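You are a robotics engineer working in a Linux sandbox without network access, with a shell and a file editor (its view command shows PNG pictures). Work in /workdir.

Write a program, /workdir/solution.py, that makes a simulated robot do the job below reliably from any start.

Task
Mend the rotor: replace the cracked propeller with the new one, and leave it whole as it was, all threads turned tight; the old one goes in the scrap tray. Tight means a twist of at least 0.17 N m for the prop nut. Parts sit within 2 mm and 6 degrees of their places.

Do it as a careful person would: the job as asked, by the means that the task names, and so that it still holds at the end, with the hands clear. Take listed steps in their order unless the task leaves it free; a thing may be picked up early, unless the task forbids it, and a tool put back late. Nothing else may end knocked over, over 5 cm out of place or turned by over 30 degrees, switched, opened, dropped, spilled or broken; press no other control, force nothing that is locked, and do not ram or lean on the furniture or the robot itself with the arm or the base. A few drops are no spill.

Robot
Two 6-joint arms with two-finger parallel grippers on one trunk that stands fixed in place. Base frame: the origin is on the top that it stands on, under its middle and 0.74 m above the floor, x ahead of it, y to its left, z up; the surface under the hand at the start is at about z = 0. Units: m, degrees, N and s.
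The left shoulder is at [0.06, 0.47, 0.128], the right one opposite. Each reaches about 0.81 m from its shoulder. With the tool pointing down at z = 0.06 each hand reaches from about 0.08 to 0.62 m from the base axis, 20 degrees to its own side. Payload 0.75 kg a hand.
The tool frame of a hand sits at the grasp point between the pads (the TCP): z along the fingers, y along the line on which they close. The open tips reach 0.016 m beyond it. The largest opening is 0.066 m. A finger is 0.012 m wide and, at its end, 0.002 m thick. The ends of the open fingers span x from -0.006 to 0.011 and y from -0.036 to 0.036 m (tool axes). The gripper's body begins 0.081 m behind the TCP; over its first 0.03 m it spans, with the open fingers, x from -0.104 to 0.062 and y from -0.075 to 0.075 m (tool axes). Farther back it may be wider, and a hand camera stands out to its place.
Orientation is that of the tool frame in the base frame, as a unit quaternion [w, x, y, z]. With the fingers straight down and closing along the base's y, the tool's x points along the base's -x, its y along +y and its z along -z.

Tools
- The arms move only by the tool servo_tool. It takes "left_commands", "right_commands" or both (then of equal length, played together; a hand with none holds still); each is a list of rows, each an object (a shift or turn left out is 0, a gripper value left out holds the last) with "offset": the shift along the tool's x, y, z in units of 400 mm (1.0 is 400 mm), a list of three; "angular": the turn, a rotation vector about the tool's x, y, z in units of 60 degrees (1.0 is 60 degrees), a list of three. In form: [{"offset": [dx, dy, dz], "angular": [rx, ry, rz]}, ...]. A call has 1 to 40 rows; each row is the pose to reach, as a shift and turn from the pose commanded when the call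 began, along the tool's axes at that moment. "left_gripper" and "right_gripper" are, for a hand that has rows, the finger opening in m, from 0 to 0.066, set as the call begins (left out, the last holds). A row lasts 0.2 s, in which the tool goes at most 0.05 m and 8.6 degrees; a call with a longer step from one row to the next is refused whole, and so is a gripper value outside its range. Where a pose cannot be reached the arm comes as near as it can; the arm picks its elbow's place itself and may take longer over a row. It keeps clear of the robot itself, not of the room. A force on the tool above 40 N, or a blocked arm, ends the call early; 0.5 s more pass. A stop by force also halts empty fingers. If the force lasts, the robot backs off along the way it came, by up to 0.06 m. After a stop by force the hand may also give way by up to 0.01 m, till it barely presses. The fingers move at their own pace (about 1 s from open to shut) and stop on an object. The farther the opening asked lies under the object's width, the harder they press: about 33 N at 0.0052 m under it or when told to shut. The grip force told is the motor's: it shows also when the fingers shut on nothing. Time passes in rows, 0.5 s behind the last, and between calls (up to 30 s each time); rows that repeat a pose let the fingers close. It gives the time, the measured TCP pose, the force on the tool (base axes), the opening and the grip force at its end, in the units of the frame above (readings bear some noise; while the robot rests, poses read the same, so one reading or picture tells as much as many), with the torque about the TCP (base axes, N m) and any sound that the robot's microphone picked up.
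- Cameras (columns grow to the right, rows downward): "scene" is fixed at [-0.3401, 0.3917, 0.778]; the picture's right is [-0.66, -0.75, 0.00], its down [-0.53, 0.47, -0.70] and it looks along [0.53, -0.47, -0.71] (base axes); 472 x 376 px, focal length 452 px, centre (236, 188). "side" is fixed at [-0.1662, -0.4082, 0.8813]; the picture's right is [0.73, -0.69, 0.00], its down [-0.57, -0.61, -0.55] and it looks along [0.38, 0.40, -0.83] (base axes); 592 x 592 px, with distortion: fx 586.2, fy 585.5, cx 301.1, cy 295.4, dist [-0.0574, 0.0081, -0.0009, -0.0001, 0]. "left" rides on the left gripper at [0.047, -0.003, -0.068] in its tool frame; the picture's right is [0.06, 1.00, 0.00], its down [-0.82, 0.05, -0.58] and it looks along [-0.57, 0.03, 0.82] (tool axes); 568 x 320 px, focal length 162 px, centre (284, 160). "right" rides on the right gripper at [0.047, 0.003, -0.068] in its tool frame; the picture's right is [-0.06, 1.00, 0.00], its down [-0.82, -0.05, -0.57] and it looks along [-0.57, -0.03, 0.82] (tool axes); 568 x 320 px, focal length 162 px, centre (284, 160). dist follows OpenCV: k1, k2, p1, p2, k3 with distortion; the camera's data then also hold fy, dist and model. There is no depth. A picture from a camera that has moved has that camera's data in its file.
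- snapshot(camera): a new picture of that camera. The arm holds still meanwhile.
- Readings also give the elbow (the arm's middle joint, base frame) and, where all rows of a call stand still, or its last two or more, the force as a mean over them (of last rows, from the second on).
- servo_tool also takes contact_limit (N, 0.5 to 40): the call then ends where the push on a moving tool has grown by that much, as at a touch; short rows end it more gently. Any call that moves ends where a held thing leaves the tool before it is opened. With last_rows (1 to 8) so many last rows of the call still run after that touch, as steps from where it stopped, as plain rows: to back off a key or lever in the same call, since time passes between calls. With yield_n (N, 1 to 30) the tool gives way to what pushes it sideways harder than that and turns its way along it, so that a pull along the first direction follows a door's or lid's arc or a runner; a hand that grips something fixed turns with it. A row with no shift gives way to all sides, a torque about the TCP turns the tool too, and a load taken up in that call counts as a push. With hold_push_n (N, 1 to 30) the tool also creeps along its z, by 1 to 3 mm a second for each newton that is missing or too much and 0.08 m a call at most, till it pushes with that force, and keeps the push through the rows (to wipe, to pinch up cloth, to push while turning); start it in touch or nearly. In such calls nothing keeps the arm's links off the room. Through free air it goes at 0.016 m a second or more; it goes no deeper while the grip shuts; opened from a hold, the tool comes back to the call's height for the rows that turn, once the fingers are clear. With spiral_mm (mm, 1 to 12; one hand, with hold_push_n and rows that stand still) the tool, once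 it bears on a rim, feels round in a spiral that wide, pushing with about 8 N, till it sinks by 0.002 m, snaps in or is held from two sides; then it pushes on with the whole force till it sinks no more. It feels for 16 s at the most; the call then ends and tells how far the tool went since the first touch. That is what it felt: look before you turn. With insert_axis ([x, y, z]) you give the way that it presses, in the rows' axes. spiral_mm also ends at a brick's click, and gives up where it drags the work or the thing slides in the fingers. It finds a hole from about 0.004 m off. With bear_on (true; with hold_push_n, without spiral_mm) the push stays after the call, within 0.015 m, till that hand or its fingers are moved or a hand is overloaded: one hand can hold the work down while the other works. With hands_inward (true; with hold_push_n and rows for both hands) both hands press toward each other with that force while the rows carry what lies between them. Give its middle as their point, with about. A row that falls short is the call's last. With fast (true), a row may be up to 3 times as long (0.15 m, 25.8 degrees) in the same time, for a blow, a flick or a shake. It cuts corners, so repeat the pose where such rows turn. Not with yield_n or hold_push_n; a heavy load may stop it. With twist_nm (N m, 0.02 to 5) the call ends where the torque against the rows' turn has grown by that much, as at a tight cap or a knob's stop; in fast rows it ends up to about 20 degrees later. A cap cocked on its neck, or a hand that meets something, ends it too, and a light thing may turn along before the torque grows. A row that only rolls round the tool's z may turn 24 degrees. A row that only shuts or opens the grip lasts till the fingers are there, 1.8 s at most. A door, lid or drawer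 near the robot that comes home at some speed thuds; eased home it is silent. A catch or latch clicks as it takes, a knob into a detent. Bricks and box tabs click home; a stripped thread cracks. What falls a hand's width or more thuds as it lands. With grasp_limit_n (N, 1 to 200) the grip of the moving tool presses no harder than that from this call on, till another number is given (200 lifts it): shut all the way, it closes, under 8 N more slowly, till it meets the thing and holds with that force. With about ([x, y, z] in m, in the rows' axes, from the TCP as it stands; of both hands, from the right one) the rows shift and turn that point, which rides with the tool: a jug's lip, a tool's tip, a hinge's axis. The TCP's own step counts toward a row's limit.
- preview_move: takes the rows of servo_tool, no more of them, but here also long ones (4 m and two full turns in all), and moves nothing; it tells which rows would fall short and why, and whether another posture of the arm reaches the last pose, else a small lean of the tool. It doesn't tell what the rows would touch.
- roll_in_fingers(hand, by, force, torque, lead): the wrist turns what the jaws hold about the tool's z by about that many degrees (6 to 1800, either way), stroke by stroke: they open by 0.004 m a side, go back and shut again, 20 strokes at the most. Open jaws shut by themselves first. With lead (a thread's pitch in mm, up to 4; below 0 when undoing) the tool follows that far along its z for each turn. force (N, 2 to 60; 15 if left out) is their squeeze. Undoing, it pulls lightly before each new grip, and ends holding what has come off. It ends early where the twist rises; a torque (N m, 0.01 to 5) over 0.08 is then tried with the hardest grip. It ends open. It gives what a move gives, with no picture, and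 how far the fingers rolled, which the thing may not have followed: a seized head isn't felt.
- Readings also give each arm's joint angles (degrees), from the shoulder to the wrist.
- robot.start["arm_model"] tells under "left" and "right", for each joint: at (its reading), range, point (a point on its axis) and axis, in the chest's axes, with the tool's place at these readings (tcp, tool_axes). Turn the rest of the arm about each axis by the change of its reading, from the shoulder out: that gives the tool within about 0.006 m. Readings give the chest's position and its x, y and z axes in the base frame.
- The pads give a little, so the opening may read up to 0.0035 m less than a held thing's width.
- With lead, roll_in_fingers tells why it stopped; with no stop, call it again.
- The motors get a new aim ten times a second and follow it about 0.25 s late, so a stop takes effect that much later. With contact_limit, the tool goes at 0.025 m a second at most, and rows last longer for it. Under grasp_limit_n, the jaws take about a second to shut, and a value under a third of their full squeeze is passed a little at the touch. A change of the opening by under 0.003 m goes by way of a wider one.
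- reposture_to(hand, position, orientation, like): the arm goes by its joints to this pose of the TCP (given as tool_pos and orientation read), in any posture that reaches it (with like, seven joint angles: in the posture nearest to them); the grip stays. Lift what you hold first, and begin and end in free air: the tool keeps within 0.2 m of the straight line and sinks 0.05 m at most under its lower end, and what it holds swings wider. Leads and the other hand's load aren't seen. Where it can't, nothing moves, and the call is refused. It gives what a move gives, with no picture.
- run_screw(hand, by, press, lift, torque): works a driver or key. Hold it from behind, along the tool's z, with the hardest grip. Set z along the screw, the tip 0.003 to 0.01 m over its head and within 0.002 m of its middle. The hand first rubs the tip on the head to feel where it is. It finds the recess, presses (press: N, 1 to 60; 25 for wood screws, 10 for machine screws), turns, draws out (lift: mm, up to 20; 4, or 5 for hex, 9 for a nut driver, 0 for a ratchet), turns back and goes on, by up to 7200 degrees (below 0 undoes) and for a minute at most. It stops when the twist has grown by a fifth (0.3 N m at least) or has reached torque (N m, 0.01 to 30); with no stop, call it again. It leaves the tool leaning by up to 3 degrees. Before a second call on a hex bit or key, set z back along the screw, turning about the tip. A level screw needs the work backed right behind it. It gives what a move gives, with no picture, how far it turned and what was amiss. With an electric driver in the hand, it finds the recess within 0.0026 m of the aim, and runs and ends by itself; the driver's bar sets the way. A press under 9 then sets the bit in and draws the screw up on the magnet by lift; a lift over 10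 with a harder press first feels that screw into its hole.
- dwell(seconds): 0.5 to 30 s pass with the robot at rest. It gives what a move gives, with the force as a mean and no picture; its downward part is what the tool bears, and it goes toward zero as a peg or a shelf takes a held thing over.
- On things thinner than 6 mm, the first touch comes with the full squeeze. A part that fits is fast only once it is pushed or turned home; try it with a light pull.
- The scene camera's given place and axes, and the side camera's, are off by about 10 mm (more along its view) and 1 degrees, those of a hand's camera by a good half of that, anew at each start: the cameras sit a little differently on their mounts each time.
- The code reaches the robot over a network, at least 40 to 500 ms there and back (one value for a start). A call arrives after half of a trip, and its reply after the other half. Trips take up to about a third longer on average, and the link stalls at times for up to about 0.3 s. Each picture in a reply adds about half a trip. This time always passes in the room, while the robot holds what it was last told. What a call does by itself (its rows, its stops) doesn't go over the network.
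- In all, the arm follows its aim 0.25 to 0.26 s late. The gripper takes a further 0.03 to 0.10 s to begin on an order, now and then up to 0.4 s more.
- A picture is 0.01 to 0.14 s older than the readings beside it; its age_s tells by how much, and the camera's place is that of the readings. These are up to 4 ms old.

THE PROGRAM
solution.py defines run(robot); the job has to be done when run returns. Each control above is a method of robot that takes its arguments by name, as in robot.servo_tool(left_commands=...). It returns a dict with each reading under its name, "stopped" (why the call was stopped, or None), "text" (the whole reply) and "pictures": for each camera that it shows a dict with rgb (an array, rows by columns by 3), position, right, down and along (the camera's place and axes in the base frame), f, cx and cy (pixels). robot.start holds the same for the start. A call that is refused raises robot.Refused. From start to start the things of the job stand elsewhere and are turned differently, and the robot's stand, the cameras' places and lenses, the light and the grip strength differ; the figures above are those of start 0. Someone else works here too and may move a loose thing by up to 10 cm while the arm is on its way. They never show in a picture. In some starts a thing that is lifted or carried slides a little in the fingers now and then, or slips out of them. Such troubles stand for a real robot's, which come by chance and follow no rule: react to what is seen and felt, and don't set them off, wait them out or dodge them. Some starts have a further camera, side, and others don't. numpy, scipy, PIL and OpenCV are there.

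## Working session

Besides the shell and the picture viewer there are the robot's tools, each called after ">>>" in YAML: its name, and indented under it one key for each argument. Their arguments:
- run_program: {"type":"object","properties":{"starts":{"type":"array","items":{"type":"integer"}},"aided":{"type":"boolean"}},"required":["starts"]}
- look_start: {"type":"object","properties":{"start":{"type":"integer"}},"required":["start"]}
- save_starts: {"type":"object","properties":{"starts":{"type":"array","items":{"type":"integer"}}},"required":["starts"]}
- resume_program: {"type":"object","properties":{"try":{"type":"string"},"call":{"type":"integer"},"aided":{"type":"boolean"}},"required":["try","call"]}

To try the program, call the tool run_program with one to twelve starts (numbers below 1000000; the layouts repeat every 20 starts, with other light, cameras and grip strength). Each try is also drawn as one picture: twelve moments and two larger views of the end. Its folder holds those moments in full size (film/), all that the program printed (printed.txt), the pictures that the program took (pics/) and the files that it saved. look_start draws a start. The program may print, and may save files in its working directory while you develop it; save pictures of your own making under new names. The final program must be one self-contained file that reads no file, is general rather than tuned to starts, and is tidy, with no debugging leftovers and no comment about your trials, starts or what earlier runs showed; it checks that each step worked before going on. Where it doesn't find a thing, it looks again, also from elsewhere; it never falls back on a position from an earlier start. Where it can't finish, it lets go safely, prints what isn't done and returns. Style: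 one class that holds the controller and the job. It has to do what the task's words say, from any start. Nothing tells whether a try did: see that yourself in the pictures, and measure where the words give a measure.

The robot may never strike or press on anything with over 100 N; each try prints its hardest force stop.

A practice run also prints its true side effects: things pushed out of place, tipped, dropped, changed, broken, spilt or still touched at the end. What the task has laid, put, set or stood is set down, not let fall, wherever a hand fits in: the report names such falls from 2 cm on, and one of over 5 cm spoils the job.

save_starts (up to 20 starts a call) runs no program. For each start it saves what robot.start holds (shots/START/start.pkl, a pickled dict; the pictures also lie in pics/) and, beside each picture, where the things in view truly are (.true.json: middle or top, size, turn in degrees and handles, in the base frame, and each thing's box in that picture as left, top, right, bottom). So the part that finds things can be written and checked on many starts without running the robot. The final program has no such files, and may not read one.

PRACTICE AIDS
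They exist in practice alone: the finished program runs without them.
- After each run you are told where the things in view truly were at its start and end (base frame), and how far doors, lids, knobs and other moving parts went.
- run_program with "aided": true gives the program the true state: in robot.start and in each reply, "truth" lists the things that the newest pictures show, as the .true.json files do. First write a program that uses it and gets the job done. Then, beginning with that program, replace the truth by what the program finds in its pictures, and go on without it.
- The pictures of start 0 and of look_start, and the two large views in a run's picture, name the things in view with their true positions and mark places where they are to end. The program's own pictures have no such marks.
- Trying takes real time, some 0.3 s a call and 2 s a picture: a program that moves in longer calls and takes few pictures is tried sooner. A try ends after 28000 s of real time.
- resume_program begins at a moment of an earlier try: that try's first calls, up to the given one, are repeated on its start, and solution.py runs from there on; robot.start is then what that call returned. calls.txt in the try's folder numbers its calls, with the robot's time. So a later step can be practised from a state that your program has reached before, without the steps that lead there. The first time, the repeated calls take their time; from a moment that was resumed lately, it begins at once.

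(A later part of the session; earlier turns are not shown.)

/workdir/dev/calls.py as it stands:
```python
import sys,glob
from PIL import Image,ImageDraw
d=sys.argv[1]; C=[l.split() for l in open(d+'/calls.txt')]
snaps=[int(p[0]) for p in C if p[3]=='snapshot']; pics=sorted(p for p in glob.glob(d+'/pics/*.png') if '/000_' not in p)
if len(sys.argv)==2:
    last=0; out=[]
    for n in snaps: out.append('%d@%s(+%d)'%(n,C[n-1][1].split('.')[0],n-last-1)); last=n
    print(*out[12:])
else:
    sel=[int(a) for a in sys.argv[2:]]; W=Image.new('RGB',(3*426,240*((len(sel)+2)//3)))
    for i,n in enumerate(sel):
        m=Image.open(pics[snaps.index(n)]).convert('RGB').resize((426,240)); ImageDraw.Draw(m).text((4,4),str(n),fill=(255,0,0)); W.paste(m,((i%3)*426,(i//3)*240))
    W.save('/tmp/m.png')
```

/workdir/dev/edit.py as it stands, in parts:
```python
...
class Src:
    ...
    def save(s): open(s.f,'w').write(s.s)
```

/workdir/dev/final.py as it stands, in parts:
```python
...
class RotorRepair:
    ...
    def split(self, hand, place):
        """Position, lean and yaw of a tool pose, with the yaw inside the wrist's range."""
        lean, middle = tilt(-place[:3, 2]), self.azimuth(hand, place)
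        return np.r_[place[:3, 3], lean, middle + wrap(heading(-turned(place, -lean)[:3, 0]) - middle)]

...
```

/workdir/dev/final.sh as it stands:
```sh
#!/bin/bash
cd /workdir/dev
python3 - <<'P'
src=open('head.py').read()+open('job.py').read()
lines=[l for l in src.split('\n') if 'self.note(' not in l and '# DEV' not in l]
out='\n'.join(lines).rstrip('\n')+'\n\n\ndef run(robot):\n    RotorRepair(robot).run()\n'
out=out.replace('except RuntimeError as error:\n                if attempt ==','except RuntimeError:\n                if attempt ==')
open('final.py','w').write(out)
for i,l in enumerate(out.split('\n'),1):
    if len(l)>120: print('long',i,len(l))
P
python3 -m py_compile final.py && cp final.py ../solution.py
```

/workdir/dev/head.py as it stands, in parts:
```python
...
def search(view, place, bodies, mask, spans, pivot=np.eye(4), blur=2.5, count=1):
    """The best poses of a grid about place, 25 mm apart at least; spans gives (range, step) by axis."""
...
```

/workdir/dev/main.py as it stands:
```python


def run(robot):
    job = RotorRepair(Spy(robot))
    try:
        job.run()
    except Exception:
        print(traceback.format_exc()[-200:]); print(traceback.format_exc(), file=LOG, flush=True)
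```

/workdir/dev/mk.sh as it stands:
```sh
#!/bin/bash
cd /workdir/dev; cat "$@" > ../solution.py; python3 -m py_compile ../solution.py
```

```bash
cd /workdir && sed -n 204,229p runs/059_start977/calls.txt | tr '\n' ';'; cat > solution.py <<'E'
import numpy as np
def run(robot):
    s = robot.start
    print({k: np.round(s[k], 4).tolist() for k in s if k.startswith('right_') and k != 'right_elbow'}, s.get('stopped'))
    print((s.get('text') or '')[-300:])
    o = robot.snapshot(camera='right')
    print([(t['name'], np.round(t['centre'], 4).tolist(), t['yaw'], t['tilt']) for t in o['truth'] if t['name'] == 'new propeller'])
E
```

```text
204 284.8 s snapshot;205 286.7 s servo_tool;206 286.8 s snapshot;207 288.3 s servo_tool;208 289.1 s servo_tool;209 290.0 s servo_tool;210 290.8 s servo_tool;211 291.6 s servo_tool;212 292.4 s servo_tool;213 293.3 s servo_tool;214 294.1 s servo_tool;215 294.9 s servo_tool;216 295.7 s servo_tool;217 296.5 s servo_tool;218 297.3 s servo_tool;219 298.1 s servo_tool;220 298.9 s servo_tool;221 299.9 s servo_tool;222 300.7 s servo_tool;223 301.5 s servo_tool;224 302.3 s servo_tool;225 303.1 s servo_tool;226 303.9 s servo_tool;227 305.9 s servo_tool;228 306.0 s snapshot;229 308.8 s servo_tool;
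```

>>> resume_program:
  try: "059_start977"
  call: 224
  aided: true

```text
start 977: the program ran to its end; ended at 302 s after 1 calls; force stops 0; side effects: rotor new is still touched; picture: runs/066_start977/film.png
truly, at the start (base frame, m): new propeller middle [0.243, -0.265, 0.011], turned 62.0 degrees; prop washer middle [0.1, -0.09, 0.13], turned -90.0 degrees; prop nut middle [0.1, -0.09, 0.144], turned -90.0 degrees; cracked propeller middle [0.1, -0.09, 0.119], turned -90.0 degrees; scrap tray top [0.155, 0.16, 0.004], turned -90.0 degrees; leaflet middle [0.451, -0.138, 0.133], turned -94.0 degrees; peg board middle [0.173, -0.322, 0.008], turned -103.0 degrees
truly, at the end (base frame, m): new propeller middle [0.099, -0.092, 0.159], turned 90.0 degrees; prop washer middle [0.217, -0.162, 0.005], turned -87.0 degrees; prop nut middle [-0.02, -0.149, 0.01], turned 153.0 degrees; cracked propeller middle [0.158, 0.161, 0.011], turned 0.0 degrees; scrap tray top [0.155, 0.16, 0.004], turned -90.0 degrees; peg board middle [0.173, -0.322, 0.008], turned -103.0 degrees; scrap tray middle [0.155, 0.16, 0.014], turned -90.0 degrees; leaflet middle [0.451, -0.138, 0.133], turned -94.0 degrees
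{'right_tool_pos': [0.0978, -0.0851, 0.1704], 'right_orientation': [0.017, -0.689, 0.725, -0.001], 'right_wrist_force': [-0.5, -5.4, -1.5], 'right_torque': [-0.13, 0.05, -0.01], 'right_opening': 0.0315, 'right_gripper_force': 33.1, 'right_joint angles': [85.1, 5.2, 0.0, 94.7, -1.4, 78.9, -1.8]} None
315
right_gripper_force: 33.1
right_joint angles: [85.1, 5.2, 0.0, 94.7, -1.4, 78.9, -1.8]
right_elbow: [0.0671, -0.3853, 0.4241]
right joints allow a turn about the tool's z of: [170.0, -170.0]
chest position: [0.0002, -0.0001, 0.1281]
chest axes: [[1.0, 0.0, 0.0], [0.0, 1.0, 0.0], [0.0, 0.0, 1.0]]
[('new propeller', [0.099, -0.092, 0.159], 90.0, 1)]
```

>>> resume_program:
  try: "059_start977"
  call: 223
  aided: true

```text
start 977: the program ran to its end; ended at 302 s after 1 calls; force stops 0; side effects: rotor new is still touched; picture: runs/067_start977/film.png
truly, at the start (base frame, m): new propeller middle [0.243, -0.265, 0.011], turned 62.0 degrees; prop washer middle [0.1, -0.09, 0.13], turned -90.0 degrees; prop nut middle [0.1, -0.09, 0.144], turned -90.0 degrees; cracked propeller middle [0.1, -0.09, 0.119], turned -90.0 degrees; scrap tray top [0.155, 0.16, 0.004], turned -90.0 degrees; leaflet middle [0.451, -0.138, 0.133], turned -94.0 degrees; peg board middle [0.173, -0.322, 0.008], turned -103.0 degrees
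truly, at the end (base frame, m): new propeller middle [0.1, -0.092, 0.159], turned 90.0 degrees; prop washer middle [0.217, -0.162, 0.005], turned -87.0 degrees; prop nut middle [-0.02, -0.149, 0.01], turned 153.0 degrees; cracked propeller middle [0.158, 0.161, 0.011], turned 0.0 degrees; scrap tray top [0.155, 0.16, 0.004], turned -90.0 degrees; peg board middle [0.173, -0.322, 0.008], turned -103.0 degrees; scrap tray middle [0.155, 0.16, 0.014], turned -90.0 degrees; leaflet middle [0.451, -0.138, 0.133], turned -94.0 degrees
{'right_tool_pos': [0.0989, -0.0853, 0.1702], 'right_orientation': [0.015, -0.689, 0.725, 0.0], 'right_wrist_force': [-0.7, -6.3, -2.9], 'right_torque': [0.23, -0.08, 0.01], 'right_opening': 0.0315, 'right_gripper_force': 33.1, 'right_joint angles': [84.9, 5.2, 0.0, 94.7, -1.2, 78.9, -2.1]} None
315
right_gripper_force: 33.1
right_joint angles: [84.9, 5.2, 0.0, 94.7, -1.2, 78.9, -2.1]
right_elbow: [0.0681, -0.3853, 0.4241]
right joints allow a turn about the tool's z of: [170.0, -170.0]
chest position: [0.0002, -0.0001, 0.1281]
chest axes: [[1.0, 0.0, 0.0], [0.0, 1.0, 0.0], [0.0, 0.0, 1.0]]
[('new propeller', [0.1, -0.092, 0.159], 90.0, 1)]
```

```bash
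cd /workdir/dev && ./final.sh && cmp ../solution.py final_v6.py && echo same
```

```text
same
```

>>> run_program:
  starts: [1100,1101,1102,1103,1104,1105,1106,1107,1108,1109]
  aided: false

```text
start 1100: the program ran to its end; ended at 700 s after 381 calls; force stops 0; side effects: none; picture: runs/068_start1100/film.png
truly, at the start (base frame, m): new propeller middle [0.142, -0.246, 0.007], turned -161.0 degrees; prop washer middle [0.2, 0.01, 0.13], turned -90.0 degrees; prop nut middle [0.2, 0.01, 0.144], turned -90.0 degrees; cracked propeller middle [0.2, 0.01, 0.119], turned -90.0 degrees; scrap tray top [0.255, 0.26, 0.004], turned -90.0 degrees; leaflet middle [0.494, -0.093, 0.133], turned -84.0 degrees; scrap tray middle [0.255, 0.26, 0.014], turned -90.0 degrees; peg board middle [0.23, -0.23, 0.008], turned -90.0 degrees
truly, at the end (base frame, m): new propeller middle [0.2, 0.01, 0.119], turned -90.0 degrees; prop washer middle [0.2, 0.01, 0.13], turned 164.0 degrees; prop nut middle [0.2, 0.01, 0.144], turned 138.0 degrees; cracked propeller middle [0.254, 0.264, 0.011], turned -1.0 degrees; scrap tray top [0.255, 0.266, 0.004], turned -90.0 degrees; scrap tray middle [0.255, 0.266, 0.014], turned -90.0 degrees; peg board middle [0.23, -0.23, 0.008], turned -90.0 degrees; leaflet middle [0.494, -0.093, 0.133], turned -84.0 degrees

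start 1101: the program ran to its end; ended at 551 s after 358 calls; force stops 0; side effects: none; picture: runs/068_start1101/film.png
truly, at the start (base frame, m): new propeller middle [0.215, -0.311, 0.012], turned -57.0 degrees; prop washer middle [0.25, 0.01, 0.13], turned -90.0 degrees; prop nut middle [0.25, 0.01, 0.144], turned -90.0 degrees; cracked propeller middle [0.25, 0.01, 0.119], turned -90.0 degrees; scrap tray top [0.305, 0.26, 0.004], turned -90.0 degrees; peg board middle [0.254, -0.269, 0.008], turned -65.0 degrees; scrap tray middle [0.305, 0.26, 0.014], turned -90.0 degrees; leaflet middle [0.516, -0.077, 0.133], turned -93.0 degrees
truly, at the end (base frame, m): new propeller middle [0.25, 0.01, 0.119], turned -90.0 degrees; prop washer middle [0.25, 0.01, 0.13], turned -106.0 degrees; prop nut middle [0.25, 0.01, 0.144], turned 123.0 degrees; cracked propeller middle [0.302, 0.26, 0.011], turned 0.0 degrees; peg board middle [0.254, -0.269, 0.008], turned -65.0 degrees; scrap tray middle [0.305, 0.267, 0.014], turned -90.0 degrees

start 1102: the program ran to its end; ended at 526 s after 365 calls; force stops 0; side effects: none; picture: runs/068_start1102/film.png
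truly, at the start (base frame, m): new propeller middle [0.12, -0.27, 0.007], turned 61.0 degrees; prop washer middle [0.3, -0.04, 0.13], turned -90.0 degrees; prop nut middle [0.3, -0.04, 0.144], turned -90.0 degrees; cracked propeller middle [0.3, -0.04, 0.119], turned -90.0 degrees; scrap tray top [0.355, 0.21, 0.004], turned -90.0 degrees; peg board middle [0.192, -0.231, 0.008], turned -66.0 degrees; leaflet middle [0.567, -0.199, 0.133], turned -77.0 degrees; scrap tray middle [0.355, 0.21, 0.014], turned -90.0 degrees
truly, at the end (base frame, m): new propeller middle [0.3, -0.04, 0.119], turned 90.0 degrees; prop washer middle [0.3, -0.04, 0.13], turned -87.0 degrees; prop nut middle [0.3, -0.04, 0.144], turned 147.0 degrees; cracked propeller middle [0.356, 0.215, 0.011], turned -1.0 degrees; scrap tray top [0.355, 0.216, 0.004], turned -90.0 degrees; peg board middle [0.192, -0.231, 0.008], turned -66.0 degrees; scrap tray middle [0.355, 0.216, 0.014], turned -90.0 degrees; leaflet middle [0.567, -0.199, 0.133], turned -77.0 degrees

start 1103: the program ran to its end; ended at 630 s after 369 calls; force stops 0; side effects: none; picture: runs/068_start1103/film.png
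truly, at the start (base frame, m): new propeller middle [0.229, -0.357, 0.013], turned 68.0 degrees; prop washer middle [0.2, 0.01, 0.13], turned -90.0 degrees; prop nut middle [0.2, 0.01, 0.144], turned -90.0 degrees; cracked propeller middle [0.2, 0.01, 0.119], turned -90.0 degrees; scrap tray top [0.255, 0.26, 0.004], turned -90.0 degrees; leaflet middle [0.534, -0.101, 0.133], turned -90.0 degrees; scrap tray middle [0.255, 0.26, 0.014], turned -90.0 degrees; peg board middle [0.173, -0.288, 0.008], turned -82.0 degrees
truly, at the end (base frame, m): new propeller middle [0.2, 0.01, 0.119], turned 90.0 degrees; prop washer middle [0.2, 0.01, 0.13], turned 158.0 degrees; prop nut middle [0.2, 0.01, 0.144], turned 132.0 degrees; cracked propeller middle [0.253, 0.254, 0.011], turned -2.0 degrees; scrap tray top [0.255, 0.26, 0.004], turned -90.0 degrees; scrap tray middle [0.255, 0.26, 0.014], turned -90.0 degrees; peg board middle [0.173, -0.288, 0.008], turned -82.0 degrees

start 1104: the program ran to its end; ended at 538 s after 366 calls; force stops 0; side effects: none; picture: runs/068_start1104/film.png
truly, at the start (base frame, m): new propeller middle [0.253, -0.274, 0.012], turned -136.0 degrees; prop washer middle [0.3, 0.06, 0.13], turned -90.0 degrees; prop nut middle [0.3, 0.06, 0.144], turned -90.0 degrees; cracked propeller middle [0.3, 0.06, 0.119], turned -90.0 degrees; scrap tray top [0.355, 0.31, 0.004], turned -90.0 degrees; peg board middle [0.311, -0.202, 0.008], turned -107.0 degrees; scrap tray middle [0.355, 0.31, 0.014], turned -90.0 degrees; leaflet middle [0.661, 0.139, 0.133], turned -91.0 degrees
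truly, at the end (base frame, m): new propeller middle [0.3, 0.06, 0.119], turned -91.0 degrees; prop washer middle [0.3, 0.06, 0.13], turned -91.0 degrees; prop nut middle [0.3, 0.06, 0.144], turned 151.0 degrees; cracked propeller middle [0.356, 0.308, 0.011], turned -1.0 degrees; scrap tray top [0.355, 0.31, 0.004], turned -90.0 degrees; scrap tray middle [0.355, 0.31, 0.014], turned -90.0 degrees; peg board middle [0.314, -0.204, 0.008], turned -106.0 degrees

start 1105: the program ran to its end; ended at 588 s after 368 calls; force stops 0; side effects: none; picture: runs/068_start1105/film.png
truly, at the start (base frame, m): new propeller middle [0.312, -0.189, 0.007], turned -53.0 degrees; prop washer middle [0.2, -0.04, 0.13], turned -90.0 degrees; prop nut middle [0.2, -0.04, 0.144], turned -90.0 degrees; cracked propeller middle [0.2, -0.04, 0.119], turned -90.0 degrees; scrap tray top [0.255, 0.21, 0.004], turned -90.0 degrees; scrap tray middle [0.255, 0.21, 0.014], turned -90.0 degrees; peg board middle [0.23, -0.28, 0.008], turned -90.0 degrees; leaflet middle [0.523, -0.225, 0.133], turned -90.0 degrees
truly, at the end (base frame, m): new propeller middle [0.2, -0.04, 0.119], turned -90.0 degrees; prop washer middle [0.2, -0.04, 0.13], turned -99.0 degrees; prop nut middle [0.2, -0.04, 0.144], turned 127.0 degrees; cracked propeller middle [0.256, 0.21, 0.011], turned 0.0 degrees; scrap tray top [0.255, 0.21, 0.004], turned -90.0 degrees; peg board middle [0.23, -0.28, 0.008], turned -90.0 degrees; scrap tray middle [0.255, 0.21, 0.014], turned -90.0 degrees; leaflet middle [0.523, -0.225, 0.133], turned -90.0 degrees

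start 1106: the program ran to its end; ended at 623 s after 354 calls; force stops 0; side effects: none; picture: runs/068_start1106/film.png
truly, at the start (base frame, m): new propeller middle [0.228, -0.335, 0.013], turned 33.0 degrees; prop washer middle [0.25, 0.01, 0.13], turned -90.0 degrees; prop nut middle [0.25, 0.01, 0.144], turned -90.0 degrees; cracked propeller middle [0.25, 0.01, 0.119], turned -90.0 degrees; scrap tray top [0.305, 0.26, 0.004], turned -90.0 degrees; scrap tray middle [0.305, 0.26, 0.014], turned -90.0 degrees; peg board middle [0.169, -0.296, 0.008], turned -66.0 degrees; leaflet middle [0.586, -0.087, 0.133], turned -91.0 degrees
truly, at the end (base frame, m): new propeller middle [0.25, 0.01, 0.119], turned 90.0 degrees; prop washer middle [0.25, 0.01, 0.13], turned -104.0 degrees; prop nut middle [0.25, 0.01, 0.144], turned 168.0 degrees; cracked propeller middle [0.305, 0.264, 0.011], turned -1.0 degrees; scrap tray top [0.306, 0.266, 0.004], turned -90.0 degrees; peg board middle [0.173, -0.301, 0.008], turned -66.0 degrees; scrap tray middle [0.306, 0.266, 0.014], turned -90.0 degrees

start 1107: the program ran to its end; ended at 559 s after 372 calls; force stops 0; side effects: none; picture: runs/068_start1107/film.png
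truly, at the start (base frame, m): new propeller middle [0.158, -0.248, 0.013], turned -65.0 degrees; prop washer middle [0.2, -0.04, 0.13], turned -90.0 degrees; prop nut middle [0.2, -0.04, 0.144], turned -90.0 degrees; cracked propeller middle [0.2, -0.04, 0.119], turned -90.0 degrees; scrap tray top [0.255, 0.21, 0.004], turned -90.0 degrees; leaflet middle [0.467, -0.16, 0.133], turned -95.0 degrees; scrap tray middle [0.255, 0.21, 0.014], turned -90.0 degrees; peg board middle [0.148, -0.302, 0.008], turned -106.0 degrees
truly, at the end (base frame, m): new propeller middle [0.2, -0.04, 0.119], turned -90.0 degrees; prop washer middle [0.2, -0.04, 0.13], turned -91.0 degrees; prop nut middle [0.2, -0.04, 0.144], turned 127.0 degrees; cracked propeller middle [0.267, 0.209, 0.011], turned -1.0 degrees; scrap tray top [0.255, 0.21, 0.004], turned -90.0 degrees; peg board middle [0.15, -0.301, 0.008], turned -107.0 degrees; scrap tray middle [0.255, 0.21, 0.014], turned -90.0 degrees; leaflet middle [0.467, -0.16, 0.133], turned -95.0 degrees

start 1108: the program ran to its end; ended at 538 s after 376 calls; force stops 0; side effects: none; picture: runs/068_start1108/film.png
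truly, at the start (base frame, m): new propeller middle [0.228, -0.301, 0.012], turned 91.0 degrees; prop washer middle [0.25, 0.01, 0.13], turned -90.0 degrees; prop nut middle [0.25, 0.01, 0.144], turned -90.0 degrees; cracked propeller middle [0.25, 0.01, 0.119], turned -90.0 degrees; scrap tray top [0.305, 0.26, 0.004], turned -90.0 degrees; peg board middle [0.231, -0.214, 0.008], turned -84.0 degrees; leaflet middle [0.511, -0.127, 0.133], turned -101.0 degrees; scrap tray middle [0.305, 0.26, 0.014], turned -90.0 degrees
truly, at the end (base frame, m): new propeller middle [0.25, 0.01, 0.119], turned 90.0 degrees; prop washer middle [0.25, 0.01, 0.13], turned -92.0 degrees; prop nut middle [0.25, 0.01, 0.144], turned 148.0 degrees; cracked propeller middle [0.306, 0.257, 0.011], turned 1.0 degrees; scrap tray top [0.305, 0.258, 0.004], turned -90.0 degrees; scrap tray middle [0.305, 0.258, 0.014], turned -90.0 degrees; peg board middle [0.237, -0.214, 0.008], turned -84.0 degrees; leaflet middle [0.511, -0.127, 0.133], turned -101.0 degrees

start 1109: the program ran to its end; ended at 529 s after 379 calls; force stops 0; side effects: none; picture: runs/068_start1109/film.png
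truly, at the start (base frame, m): new propeller middle [0.177, -0.235, 0.013], turned 177.0 degrees; prop washer middle [0.2, 0.01, 0.13], turned -90.0 degrees; prop nut middle [0.2, 0.01, 0.144], turned -90.0 degrees; cracked propeller middle [0.2, 0.01, 0.119], turned -90.0 degrees; scrap tray top [0.255, 0.26, 0.004], turned -90.0 degrees; leaflet middle [0.487, -0.137, 0.133], turned -89.0 degrees; peg board middle [0.154, -0.162, 0.008], turned -72.0 degrees; scrap tray middle [0.255, 0.26, 0.014], turned -90.0 degrees
truly, at the end (base frame, m): new propeller middle [0.2, 0.01, 0.119], turned -90.0 degrees; prop washer middle [0.2, 0.01, 0.13], turned 165.0 degrees; prop nut middle [0.2, 0.01, 0.144], turned 150.0 degrees; cracked propeller middle [0.252, 0.26, 0.011], turned -1.0 degrees; scrap tray top [0.255, 0.26, 0.004], turned -90.0 degrees; scrap tray middle [0.255, 0.26, 0.014], turned -90.0 degrees; peg board middle [0.154, -0.168, 0.008], turned -72.0 degrees; leaflet middle [0.487, -0.137, 0.133], turned -89.0 degrees
```

>>> run_program:
  starts: [1110,1111,1112,1113,1114,1115,1116,1117,1118,1119]
  aided: false

```text
start 1110: the program ran to its end; ended at 510 s after 367 calls; force stops 0; side effects: none; picture: runs/069_start1110/film.png
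truly, at the start (base frame, m): new propeller middle [0.233, -0.239, 0.013], turned -176.0 degrees; prop washer middle [0.3, -0.04, 0.13], turned -90.0 degrees; prop nut middle [0.3, -0.04, 0.144], turned -90.0 degrees; cracked propeller middle [0.3, -0.04, 0.119], turned -90.0 degrees; scrap tray top [0.355, 0.21, 0.004], turned -90.0 degrees; peg board middle [0.279, -0.205, 0.008], turned -95.0 degrees; scrap tray middle [0.355, 0.21, 0.014], turned -90.0 degrees; leaflet middle [0.586, -0.113, 0.133], turned -79.0 degrees
truly, at the end (base frame, m): new propeller middle [0.3, -0.04, 0.119], turned -90.0 degrees; prop washer middle [0.3, -0.04, 0.13], turned -89.0 degrees; prop nut middle [0.3, -0.04, 0.144], turned 142.0 degrees; cracked propeller middle [0.356, 0.223, 0.011], turned 1.0 degrees; scrap tray top [0.354, 0.217, 0.004], turned -90.0 degrees; scrap tray middle [0.354, 0.217, 0.014], turned -90.0 degrees; peg board middle [0.279, -0.199, 0.008], turned -95.0 degrees

start 1111: the program ran to its end; ended at 670 s after 398 calls; force stops 0; side effects: none; picture: runs/069_start1111/film.png
truly, at the start (base frame, m): new propeller middle [0.148, -0.304, 0.007], turned 148.0 degrees; prop washer middle [0.25, 0.01, 0.13], turned -90.0 degrees; prop nut middle [0.25, 0.01, 0.144], turned -90.0 degrees; cracked propeller middle [0.25, 0.01, 0.119], turned -90.0 degrees; scrap tray top [0.305, 0.26, 0.004], turned -90.0 degrees; leaflet middle [0.514, -0.09, 0.133], turned -101.0 degrees; peg board middle [0.28, -0.23, 0.008], turned -90.0 degrees; scrap tray middle [0.305, 0.26, 0.014], turned -90.0 degrees
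truly, at the end (base frame, m): new propeller middle [0.25, 0.01, 0.119], turned -90.0 degrees; prop washer middle [0.25, 0.01, 0.13], turned -4.0 degrees; prop nut middle [0.25, 0.01, 0.144], turned 151.0 degrees; cracked propeller middle [0.303, 0.261, 0.011], turned -1.0 degrees; scrap tray top [0.305, 0.26, 0.004], turned -90.0 degrees; scrap tray middle [0.305, 0.26, 0.014], turned -90.0 degrees; peg board middle [0.28, -0.23, 0.008], turned -90.0 degrees

start 1112: the program ran to its end; ended at 574 s after 364 calls; force stops 0; side effects: none; picture: runs/069_start1112/film.png
truly, at the start (base frame, m): new propeller middle [0.312, -0.254, 0.013], turned -180.0 degrees; prop washer middle [0.3, -0.04, 0.13], turned -90.0 degrees; prop nut middle [0.3, -0.04, 0.144], turned -90.0 degrees; cracked propeller middle [0.3, -0.04, 0.119], turned -90.0 degrees; scrap tray top [0.355, 0.21, 0.004], turned -90.0 degrees; scrap tray middle [0.355, 0.21, 0.014], turned -90.0 degrees; peg board middle [0.316, -0.329, 0.008], turned -74.0 degrees; leaflet middle [0.639, -0.159, 0.133], turned -95.0 degrees
truly, at the end (base frame, m): new propeller middle [0.3, -0.04, 0.119], turned -90.0 degrees; prop washer middle [0.3, -0.04, 0.13], turned -87.0 degrees; prop nut middle [0.3, -0.04, 0.144], turned 153.0 degrees; cracked propeller middle [0.36, 0.211, 0.011], turned -2.0 degrees; scrap tray top [0.355, 0.216, 0.004], turned -91.0 degrees; peg board middle [0.315, -0.325, 0.008], turned -76.0 degrees; scrap tray middle [0.355, 0.216, 0.014], turned -91.0 degrees

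start 1113: the program ran to its end; ended at 604 s after 365 calls; force stops 0; side effects: none; picture: runs/069_start1113/film.png
truly, at the start (base frame, m): new propeller middle [0.195, -0.284, 0.007], turned -97.0 degrees; prop washer middle [0.3, 0.06, 0.13], turned -90.0 degrees; prop nut middle [0.3, 0.06, 0.144], turned -90.0 degrees; cracked propeller middle [0.3, 0.06, 0.119], turned -90.0 degrees; scrap tray top [0.355, 0.31, 0.004], turned -90.0 degrees; peg board middle [0.33, -0.18, 0.008], turned -90.0 degrees; scrap tray middle [0.355, 0.31, 0.014], turned -90.0 degrees; leaflet middle [0.572, -0.137, 0.133], turned -111.0 degrees
truly, at the end (base frame, m): new propeller middle [0.3, 0.06, 0.119], turned -90.0 degrees; prop washer middle [0.3, 0.06, 0.13], turned -93.0 degrees; prop nut middle [0.3, 0.06, 0.144], turned 140.0 degrees; cracked propeller middle [0.352, 0.309, 0.011], turned 2.0 degrees; scrap tray top [0.355, 0.314, 0.004], turned -90.0 degrees; scrap tray middle [0.355, 0.314, 0.014], turned -90.0 degrees; peg board middle [0.33, -0.18, 0.008], turned -90.0 degrees

start 1114: the program ran to its end; ended at 563 s after 385 calls; force stops 0; side effects: none; picture: runs/069_start1114/film.png
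truly, at the start (base frame, m): new propeller middle [0.323, -0.377, 0.007], turned -4.0 degrees; prop washer middle [0.25, 0.01, 0.13], turned -90.0 degrees; prop nut middle [0.25, 0.01, 0.144], turned -90.0 degrees; cracked propeller middle [0.25, 0.01, 0.119], turned -90.0 degrees; scrap tray top [0.305, 0.26, 0.004], turned -90.0 degrees; peg board middle [0.28, -0.23, 0.008], turned -90.0 degrees; scrap tray middle [0.305, 0.26, 0.014], turned -90.0 degrees; leaflet middle [0.607, -0.018, 0.133], turned -88.0 degrees
truly, at the end (base frame, m): new propeller middle [0.25, 0.01, 0.119], turned 90.0 degrees; prop washer middle [0.25, 0.01, 0.13], turned -81.0 degrees; prop nut middle [0.25, 0.01, 0.144], turned 155.0 degrees; cracked propeller middle [0.302, 0.258, 0.011], turned 0.0 degrees; scrap tray top [0.305, 0.26, 0.004], turned -90.0 degrees; scrap tray middle [0.305, 0.26, 0.014], turned -90.0 degrees; peg board middle [0.28, -0.23, 0.008], turned -90.0 degrees

start 1115: the program ran to its end; ended at 548 s after 361 calls; force stops 0; side effects: none; picture: runs/069_start1115/film.png
truly, at the start (base frame, m): new propeller middle [0.221, -0.252, 0.013], turned 136.0 degrees; prop washer middle [0.15, 0.01, 0.13], turned -90.0 degrees; prop nut middle [0.15, 0.01, 0.144], turned -90.0 degrees; cracked propeller middle [0.15, 0.01, 0.119], turned -90.0 degrees; scrap tray top [0.205, 0.26, 0.004], turned -90.0 degrees; leaflet middle [0.471, -0.135, 0.133], turned -87.0 degrees; peg board middle [0.201, -0.186, 0.008], turned -95.0 degrees; scrap tray middle [0.205, 0.26, 0.014], turned -90.0 degrees
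truly, at the end (base frame, m): new propeller middle [0.15, 0.01, 0.119], turned 89.0 degrees; prop washer middle [0.15, 0.01, 0.13], turned -97.0 degrees; prop nut middle [0.15, 0.01, 0.144], turned 144.0 degrees; cracked propeller middle [0.201, 0.255, 0.011], turned -3.0 degrees; scrap tray top [0.205, 0.26, 0.004], turned -90.0 degrees; scrap tray middle [0.205, 0.26, 0.014], turned -90.0 degrees; peg board middle [0.205, -0.181, 0.008], turned -94.0 degrees; leaflet middle [0.471, -0.135, 0.133], turned -87.0 degrees

start 1116: the program ran to its end; ended at 621 s after 363 calls; force stops 0; side effects: none; picture: runs/069_start1116/film.png
truly, at the start (base frame, m): new propeller middle [0.245, -0.204, 0.01], turned 114.0 degrees; prop washer middle [0.15, 0.01, 0.13], turned -90.0 degrees; prop nut middle [0.15, 0.01, 0.144], turned -90.0 degrees; cracked propeller middle [0.15, 0.01, 0.119], turned -90.0 degrees; scrap tray top [0.205, 0.26, 0.004], turned -90.0 degrees; leaflet middle [0.462, -0.12, 0.133], turned -93.0 degrees; scrap tray middle [0.205, 0.26, 0.014], turned -90.0 degrees; peg board middle [0.18, -0.23, 0.008], turned -90.0 degrees
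truly, at the end (base frame, m): new propeller middle [0.15, 0.01, 0.119], turned 91.0 degrees; prop washer middle [0.15, 0.01, 0.13], turned 165.0 degrees; prop nut middle [0.15, 0.01, 0.144], turned 123.0 degrees; cracked propeller middle [0.204, 0.259, 0.011], turned 1.0 degrees; scrap tray top [0.205, 0.26, 0.004], turned -90.0 degrees; scrap tray middle [0.205, 0.26, 0.014], turned -90.0 degrees; peg board middle [0.18, -0.23, 0.008], turned -90.0 degrees; leaflet middle [0.462, -0.12, 0.133], turned -93.0 degrees

start 1117: the program ran to its end; ended at 555 s after 362 calls; force stops 0; side effects: none; picture: runs/069_start1117/film.png
truly, at the start (base frame, m): new propeller middle [0.243, -0.265, 0.011], turned 62.0 degrees; prop washer middle [0.1, -0.09, 0.13], turned -90.0 degrees; prop nut middle [0.1, -0.09, 0.144], turned -90.0 degrees; cracked propeller middle [0.1, -0.09, 0.119], turned -90.0 degrees; scrap tray top [0.155, 0.16, 0.004], turned -90.0 degrees; leaflet middle [0.451, -0.138, 0.133], turned -94.0 degrees; peg board middle [0.173, -0.322, 0.008], turned -103.0 degrees
truly, at the end (base frame, m): new propeller middle [0.1, -0.09, 0.119], turned 91.0 degrees; prop washer middle [0.1, -0.09, 0.13], turned -87.0 degrees; prop nut middle [0.1, -0.09, 0.144], turned -104.0 degrees; cracked propeller middle [0.155, 0.159, 0.011], turned 0.0 degrees; scrap tray top [0.155, 0.16, 0.004], turned -90.0 degrees; peg board middle [0.172, -0.322, 0.008], turned -103.0 degrees; scrap tray middle [0.155, 0.16, 0.014], turned -90.0 degrees; leaflet middle [0.451, -0.138, 0.133], turned -94.0 degrees

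start 1118: the program ran to its end; ended at 837 s after 431 calls; force stops 0; side effects: none; picture: runs/069_start1118/film.png
truly, at the start (base frame, m): new propeller middle [0.134, -0.208, 0.013], turned 56.0 degrees; prop washer middle [0.15, 0.01, 0.13], turned -90.0 degrees; prop nut middle [0.15, 0.01, 0.144], turned -90.0 degrees; cracked propeller middle [0.15, 0.01, 0.119], turned -90.0 degrees; scrap tray top [0.205, 0.26, 0.004], turned -90.0 degrees; leaflet middle [0.465, -0.056, 0.133], turned -83.0 degrees; scrap tray middle [0.205, 0.26, 0.014], turned -90.0 degrees; peg board middle [0.117, -0.241, 0.008], turned -83.0 degrees
truly, at the end (base frame, m): new propeller middle [0.134, -0.208, 0.013], turned 56.0 degrees; prop washer middle [0.267, 0.078, 0.005], turned -7.0 degrees; prop nut middle [0.3, 0.015, 0.01], turned 151.0 degrees; cracked propeller middle [0.208, 0.258, 0.011], turned 0.0 degrees; scrap tray top [0.205, 0.26, 0.004], turned -90.0 degrees; scrap tray middle [0.205, 0.26, 0.014], turned -90.0 degrees; peg board middle [0.117, -0.241, 0.008], turned -83.0 degrees
Stopped, as the new propeller is nowhere to be seen. Not done: fit the new propeller; fit the prop washer; fit and tighten the prop nut.

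start 1119: the program ran to its end; ended at 592 s after 386 calls; force stops 0; side effects: none; picture: runs/069_start1119/film.png
truly, at the start (base frame, m): new propeller middle [0.0, -0.274, 0.007], turned 79.0 degrees; prop washer middle [0.15, 0.01, 0.13], turned -90.0 degrees; prop nut middle [0.15, 0.01, 0.144], turned -90.0 degrees; cracked propeller middle [0.15, 0.01, 0.119], turned -90.0 degrees; scrap tray top [0.205, 0.26, 0.004], turned -90.0 degrees; leaflet middle [0.406, -0.159, 0.133], turned -98.0 degrees; peg board middle [0.18, -0.23, 0.008], turned -90.0 degrees; scrap tray middle [0.205, 0.26, 0.014], turned -90.0 degrees
truly, at the end (base frame, m): new propeller middle [0.15, 0.01, 0.119], turned 90.0 degrees; prop washer middle [0.15, 0.01, 0.13], turned -92.0 degrees; prop nut middle [0.15, 0.01, 0.144], turned 144.0 degrees; cracked propeller middle [0.206, 0.257, 0.011], turned 0.0 degrees; scrap tray top [0.205, 0.26, 0.004], turned -90.0 degrees; scrap tray middle [0.205, 0.26, 0.014], turned -90.0 degrees; peg board middle [0.18, -0.23, 0.008], turned -90.0 degrees; leaflet middle [0.406, -0.159, 0.133], turned -98.0 degrees
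```

```bash
cd /workdir && python3 dev/calls.py runs/069_start1118; python3 - <<'E'
import subprocess
C=[l.split() for l in open('/workdir/runs/069_start1118/calls.txt')]
s=[int(p[0]) for p in C if p[3]=='snapshot']; print(s[:14])
i=[k for k,n in enumerate(s) if n>165][0]
print(s[i:i+18])
subprocess.run(['python3','dev/calls.py','runs/069_start1118']+[str(x) for x in s[i:i+18]])
E
```

```text
37@63(+1) 40@70(+2) 42@72(+1) 45@80(+2) 47@82(+1) 49@85(+1) 52@89(+2) 105@201(+52) 107@204(+1) 119@223(+11) 136@244(+16) 138@247(+1) 140@250(+1) 152@269(+11) 169@291(+16) 171@293(+1) 173@297(+1) 175@299(+1) 177@300(+1) 178@301(+0) 180@303(+1) 182@307(+1) 184@308(+1) 186@311(+1) 196@329(+9) 200@337(+3) 203@342(+2) 205@345(+1) 208@350(+2) 211@356(+2) 214@362(+2) 217@369(+2) 220@376(+2) 223@383(+2) 225@386(+1) 228@392(+2) 231@399(+2) 234@409(+2) 237@418(+2) 240@427(+2) 247@440(+6) 250@444(+2) 252@448(+1) 255@453(+2) 258@459(+2) 261@465(+2) 264@472(+2) 267@479(+2) 270@485(+2) 272@489(+1) 275@495(+2) 278@502(+2) 281@512(+2) 284@521(+2) 287@530(+2) 294@543(+6) 297@547(+2) 299@550(+1) 302@555(+2) 305@561(+2) 308@567(+2) 311@573(+2) 314@580(+2) 317@586(+2) 319@590(+1) 322@595(+2) 325@602(+2) 328@612(+2) 331@621(+2) 334@629(+2) 341@643(+6) 344@647(+2) 346@650(+1) 349@655(+2) 352@660(+2) 355@666(+2) 358@673(+2) 361@680(+2) 364@686(+2) 366@690(+1) 369@695(+2) 372@702(+2) 375@711(+2) 378@721(+2) 381@729(+2) 388@742(+6) 391@747(+2) 393@750(+1) 396@755(+2) 399@761(+2) 401@763(+1) 404@769(+2) 407@776(+2) 410@783(+2) 413@789(+2) 415@793(+1) 418@798(+2) 421@805(+2) 424@814(+2) 427@824(+2) 430@832(+2)
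[3, 6, 9, 12, 14, 17, 20, 23, 26, 29, 32, 35, 37, 40]
[169, 171, 173, 175, 177, 178, 180, 182, 184, 186, 196, 200, 203, 205, 208, 211, 214, 217]
```

View /tmp/m.png

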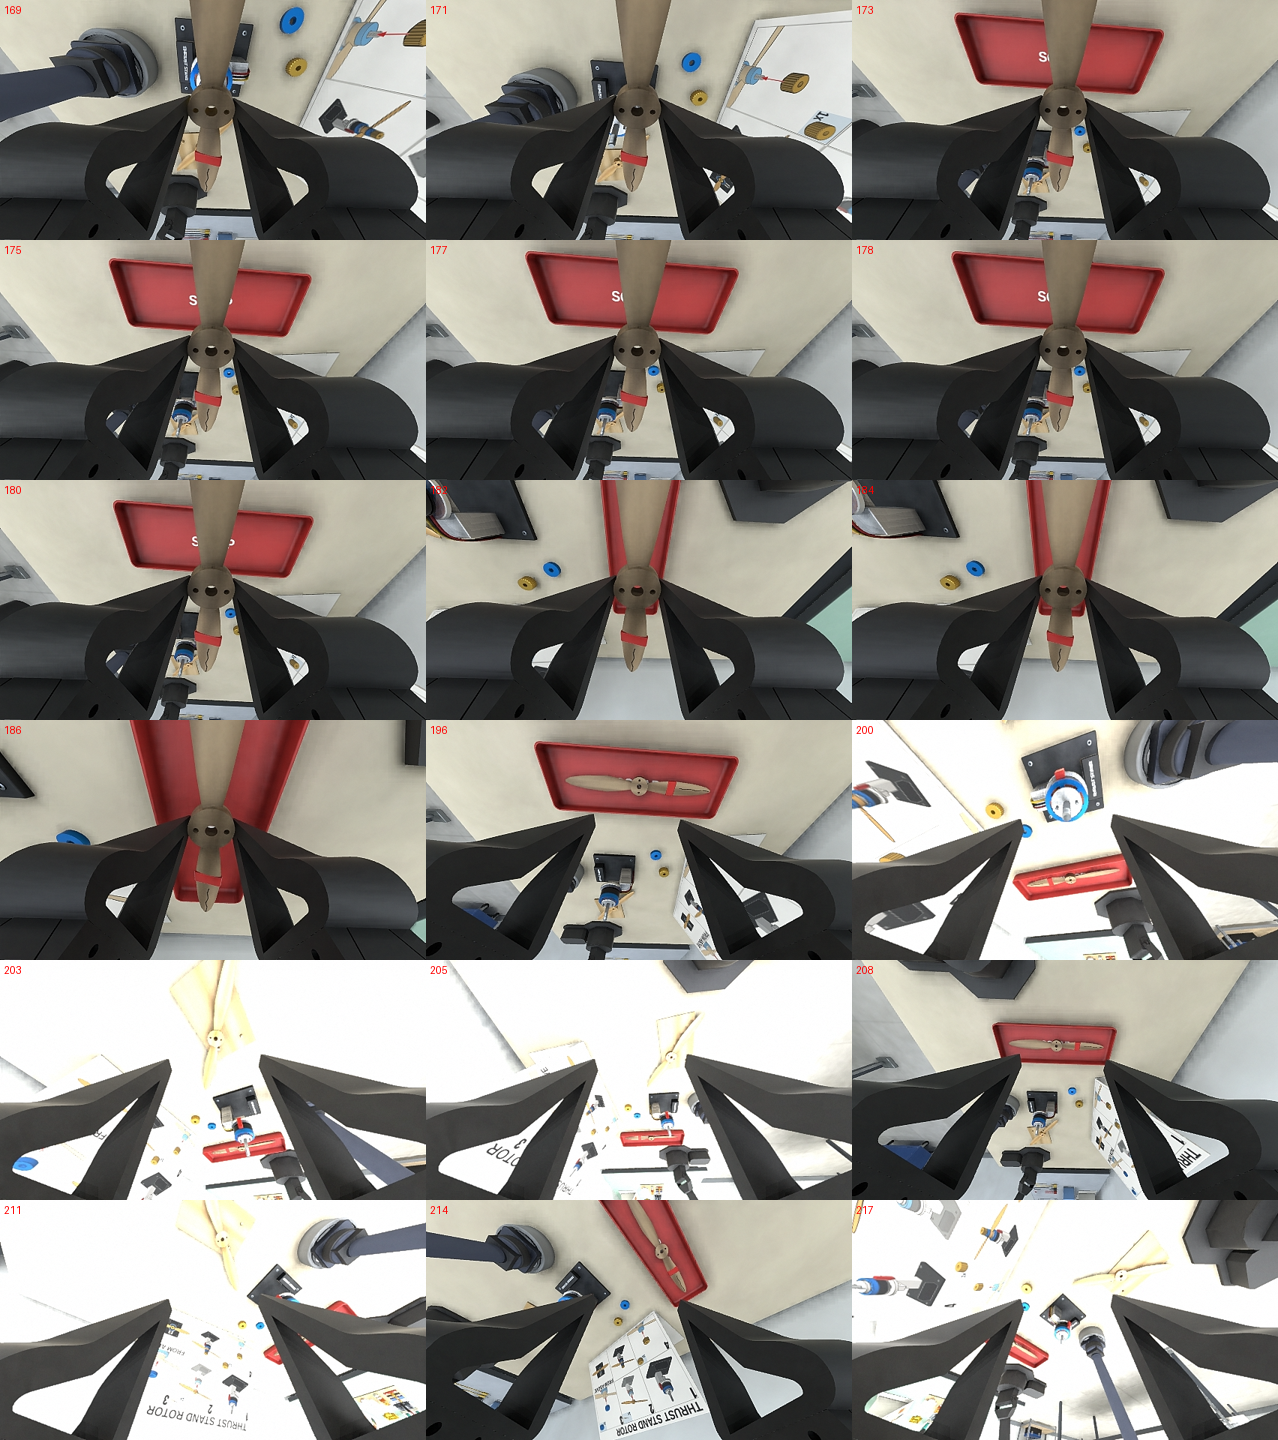

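```bash
cd /workdir && cat > /tmp/ex.py <<'E'
import glob,re,numpy as np
from PIL import Image
D={}
for d in sorted(glob.glob('runs/*/'))+sorted(glob.glob('shots/*/')):
    s=int(re.search(r'(\d+)/$',d).group(1))
    for h in ('left','right'):
        fs=sorted(glob.glob(d+'pics/*_%s.png'%h))
        if len(fs)>len(D.get((s,h),[])): D[s,h]=fs
out=[]
for (s,h),fs in D.items():
    fs=fs[::max(1,len(fs)//8)]
    m=[np.median(np.array(Image.open(f).convert('RGB'))[:110,120:450].mean(2)) for f in fs]
    out.append((round(float(np.max(m))),round(float(np.median(m))),s,h,len(fs)))
out.sort(reverse=True); print(len(out)); print(out[:22]); print(out[-8:]); print(np.percentile([o[1] for o in out],[1,10,50,90,99]))
E
python3 /tmp/ex.py; cd dev && ./mk.sh head.py job.py dbg.py main.py; python3 - <<'E'
import glob
from PIL import Image
d='/workdir/runs/069_start1118'
C=[l.split() for l in open(d+'/calls.txt')]; snaps=[int(p[0]) for p in C if p[3]=='snapshot']; pics=sorted(p for p in glob.glob(d+'/pics/*.png') if '/000_' not in p)
import numpy as np
m=Image.open(pics[snaps.index(203)]).convert('RGB').crop((200,0,380,200)).resize((540,600),Image.BICUBIC); a=np.array(m)/255.
Image.fromarray((np.concatenate([a,a**4],1)*255).astype(np.uint8)).save('/tmp/m.png')
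E
```

```text
444
[(254, 254, 1118, 'right', 10), (254, 231, 711, 'right', 9), (239, 200, 906, 'right', 9), (237, 211, 1102, 'right', 8), (233, 214, 205, 'left', 9), (229, 205, 769, 'left', 10), (227, 207, 1101, 'left', 9), (226, 194, 906, 'left', 9), (225, 190, 1011, 'right', 9), (224, 216, 34, 'left', 5), (223, 208, 27, 'left', 5), (223, 205, 802, 'left', 9), (222, 188, 1101, 'right', 9), (222, 180, 762, 'left', 9), (220, 204, 36, 'right', 8), (220, 191, 1106, 'right', 9), (220, 189, 310, 'left', 9), (220, 189, 5, 'right', 10), (219, 206, 721, 'left', 9), (218, 195, 701, 'right', 11), (217, 187, 404, 'left', 10), (217, 179, 708, 'left', 9)]
[(137, 126, 803, 'left', 9), (137, 125, 1016, 'left', 9), (137, 117, 1116, 'left', 10), (136, 119, 419, 'left', 9), (135, 123, 311, 'left', 9), (133, 127, 717, 'right', 9), (133, 122, 203, 'left', 10), (133, 121, 1002, 'right', 9)]
[120.   133.   153.   183.   209.71]
```

View /tmp/m.png

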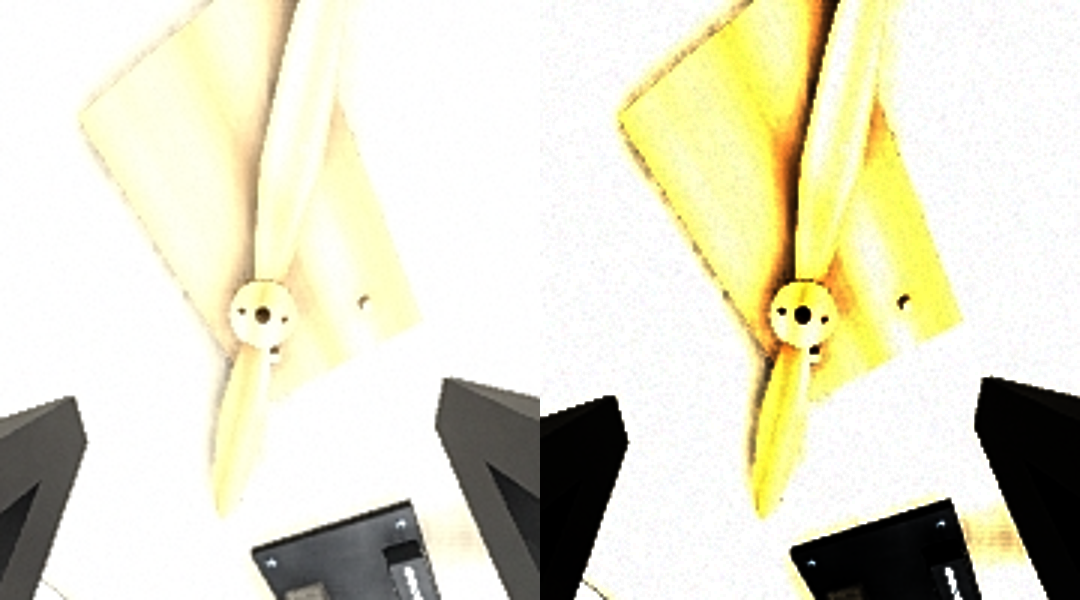

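>>> run_program:
  starts: [1118]
  aided: true

```text
start 1118: the program ran to its end; ended at 834 s after 426 calls; force stops 0; side effects: none; picture: runs/070_start1118/film.png
truly, at the start (base frame, m): new propeller middle [0.134, -0.208, 0.013], turned 56.0 degrees; prop washer middle [0.15, 0.01, 0.13], turned -90.0 degrees; prop nut middle [0.15, 0.01, 0.144], turned -90.0 degrees; cracked propeller middle [0.15, 0.01, 0.119], turned -90.0 degrees; scrap tray top [0.205, 0.26, 0.004], turned -90.0 degrees; leaflet middle [0.465, -0.056, 0.133], turned -83.0 degrees; scrap tray middle [0.205, 0.26, 0.014], turned -90.0 degrees; peg board middle [0.117, -0.241, 0.008], turned -83.0 degrees
truly, at the end (base frame, m): new propeller middle [0.134, -0.208, 0.013], turned 56.0 degrees; prop washer middle [0.267, 0.079, 0.005], turned 5.0 degrees; prop nut middle [0.301, 0.014, 0.01], turned 148.0 degrees; cracked propeller middle [0.208, 0.256, 0.011], turned 0.0 degrees; scrap tray top [0.205, 0.26, 0.004], turned -90.0 degrees; scrap tray middle [0.205, 0.26, 0.014], turned -90.0 degrees; peg board middle [0.117, -0.241, 0.008], turned -83.0 degrees
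Stopped, as the new propeller is nowhere to be seen. Not done: fit the new propeller; fit the prop washer; fit and tighten the prop nut.
```

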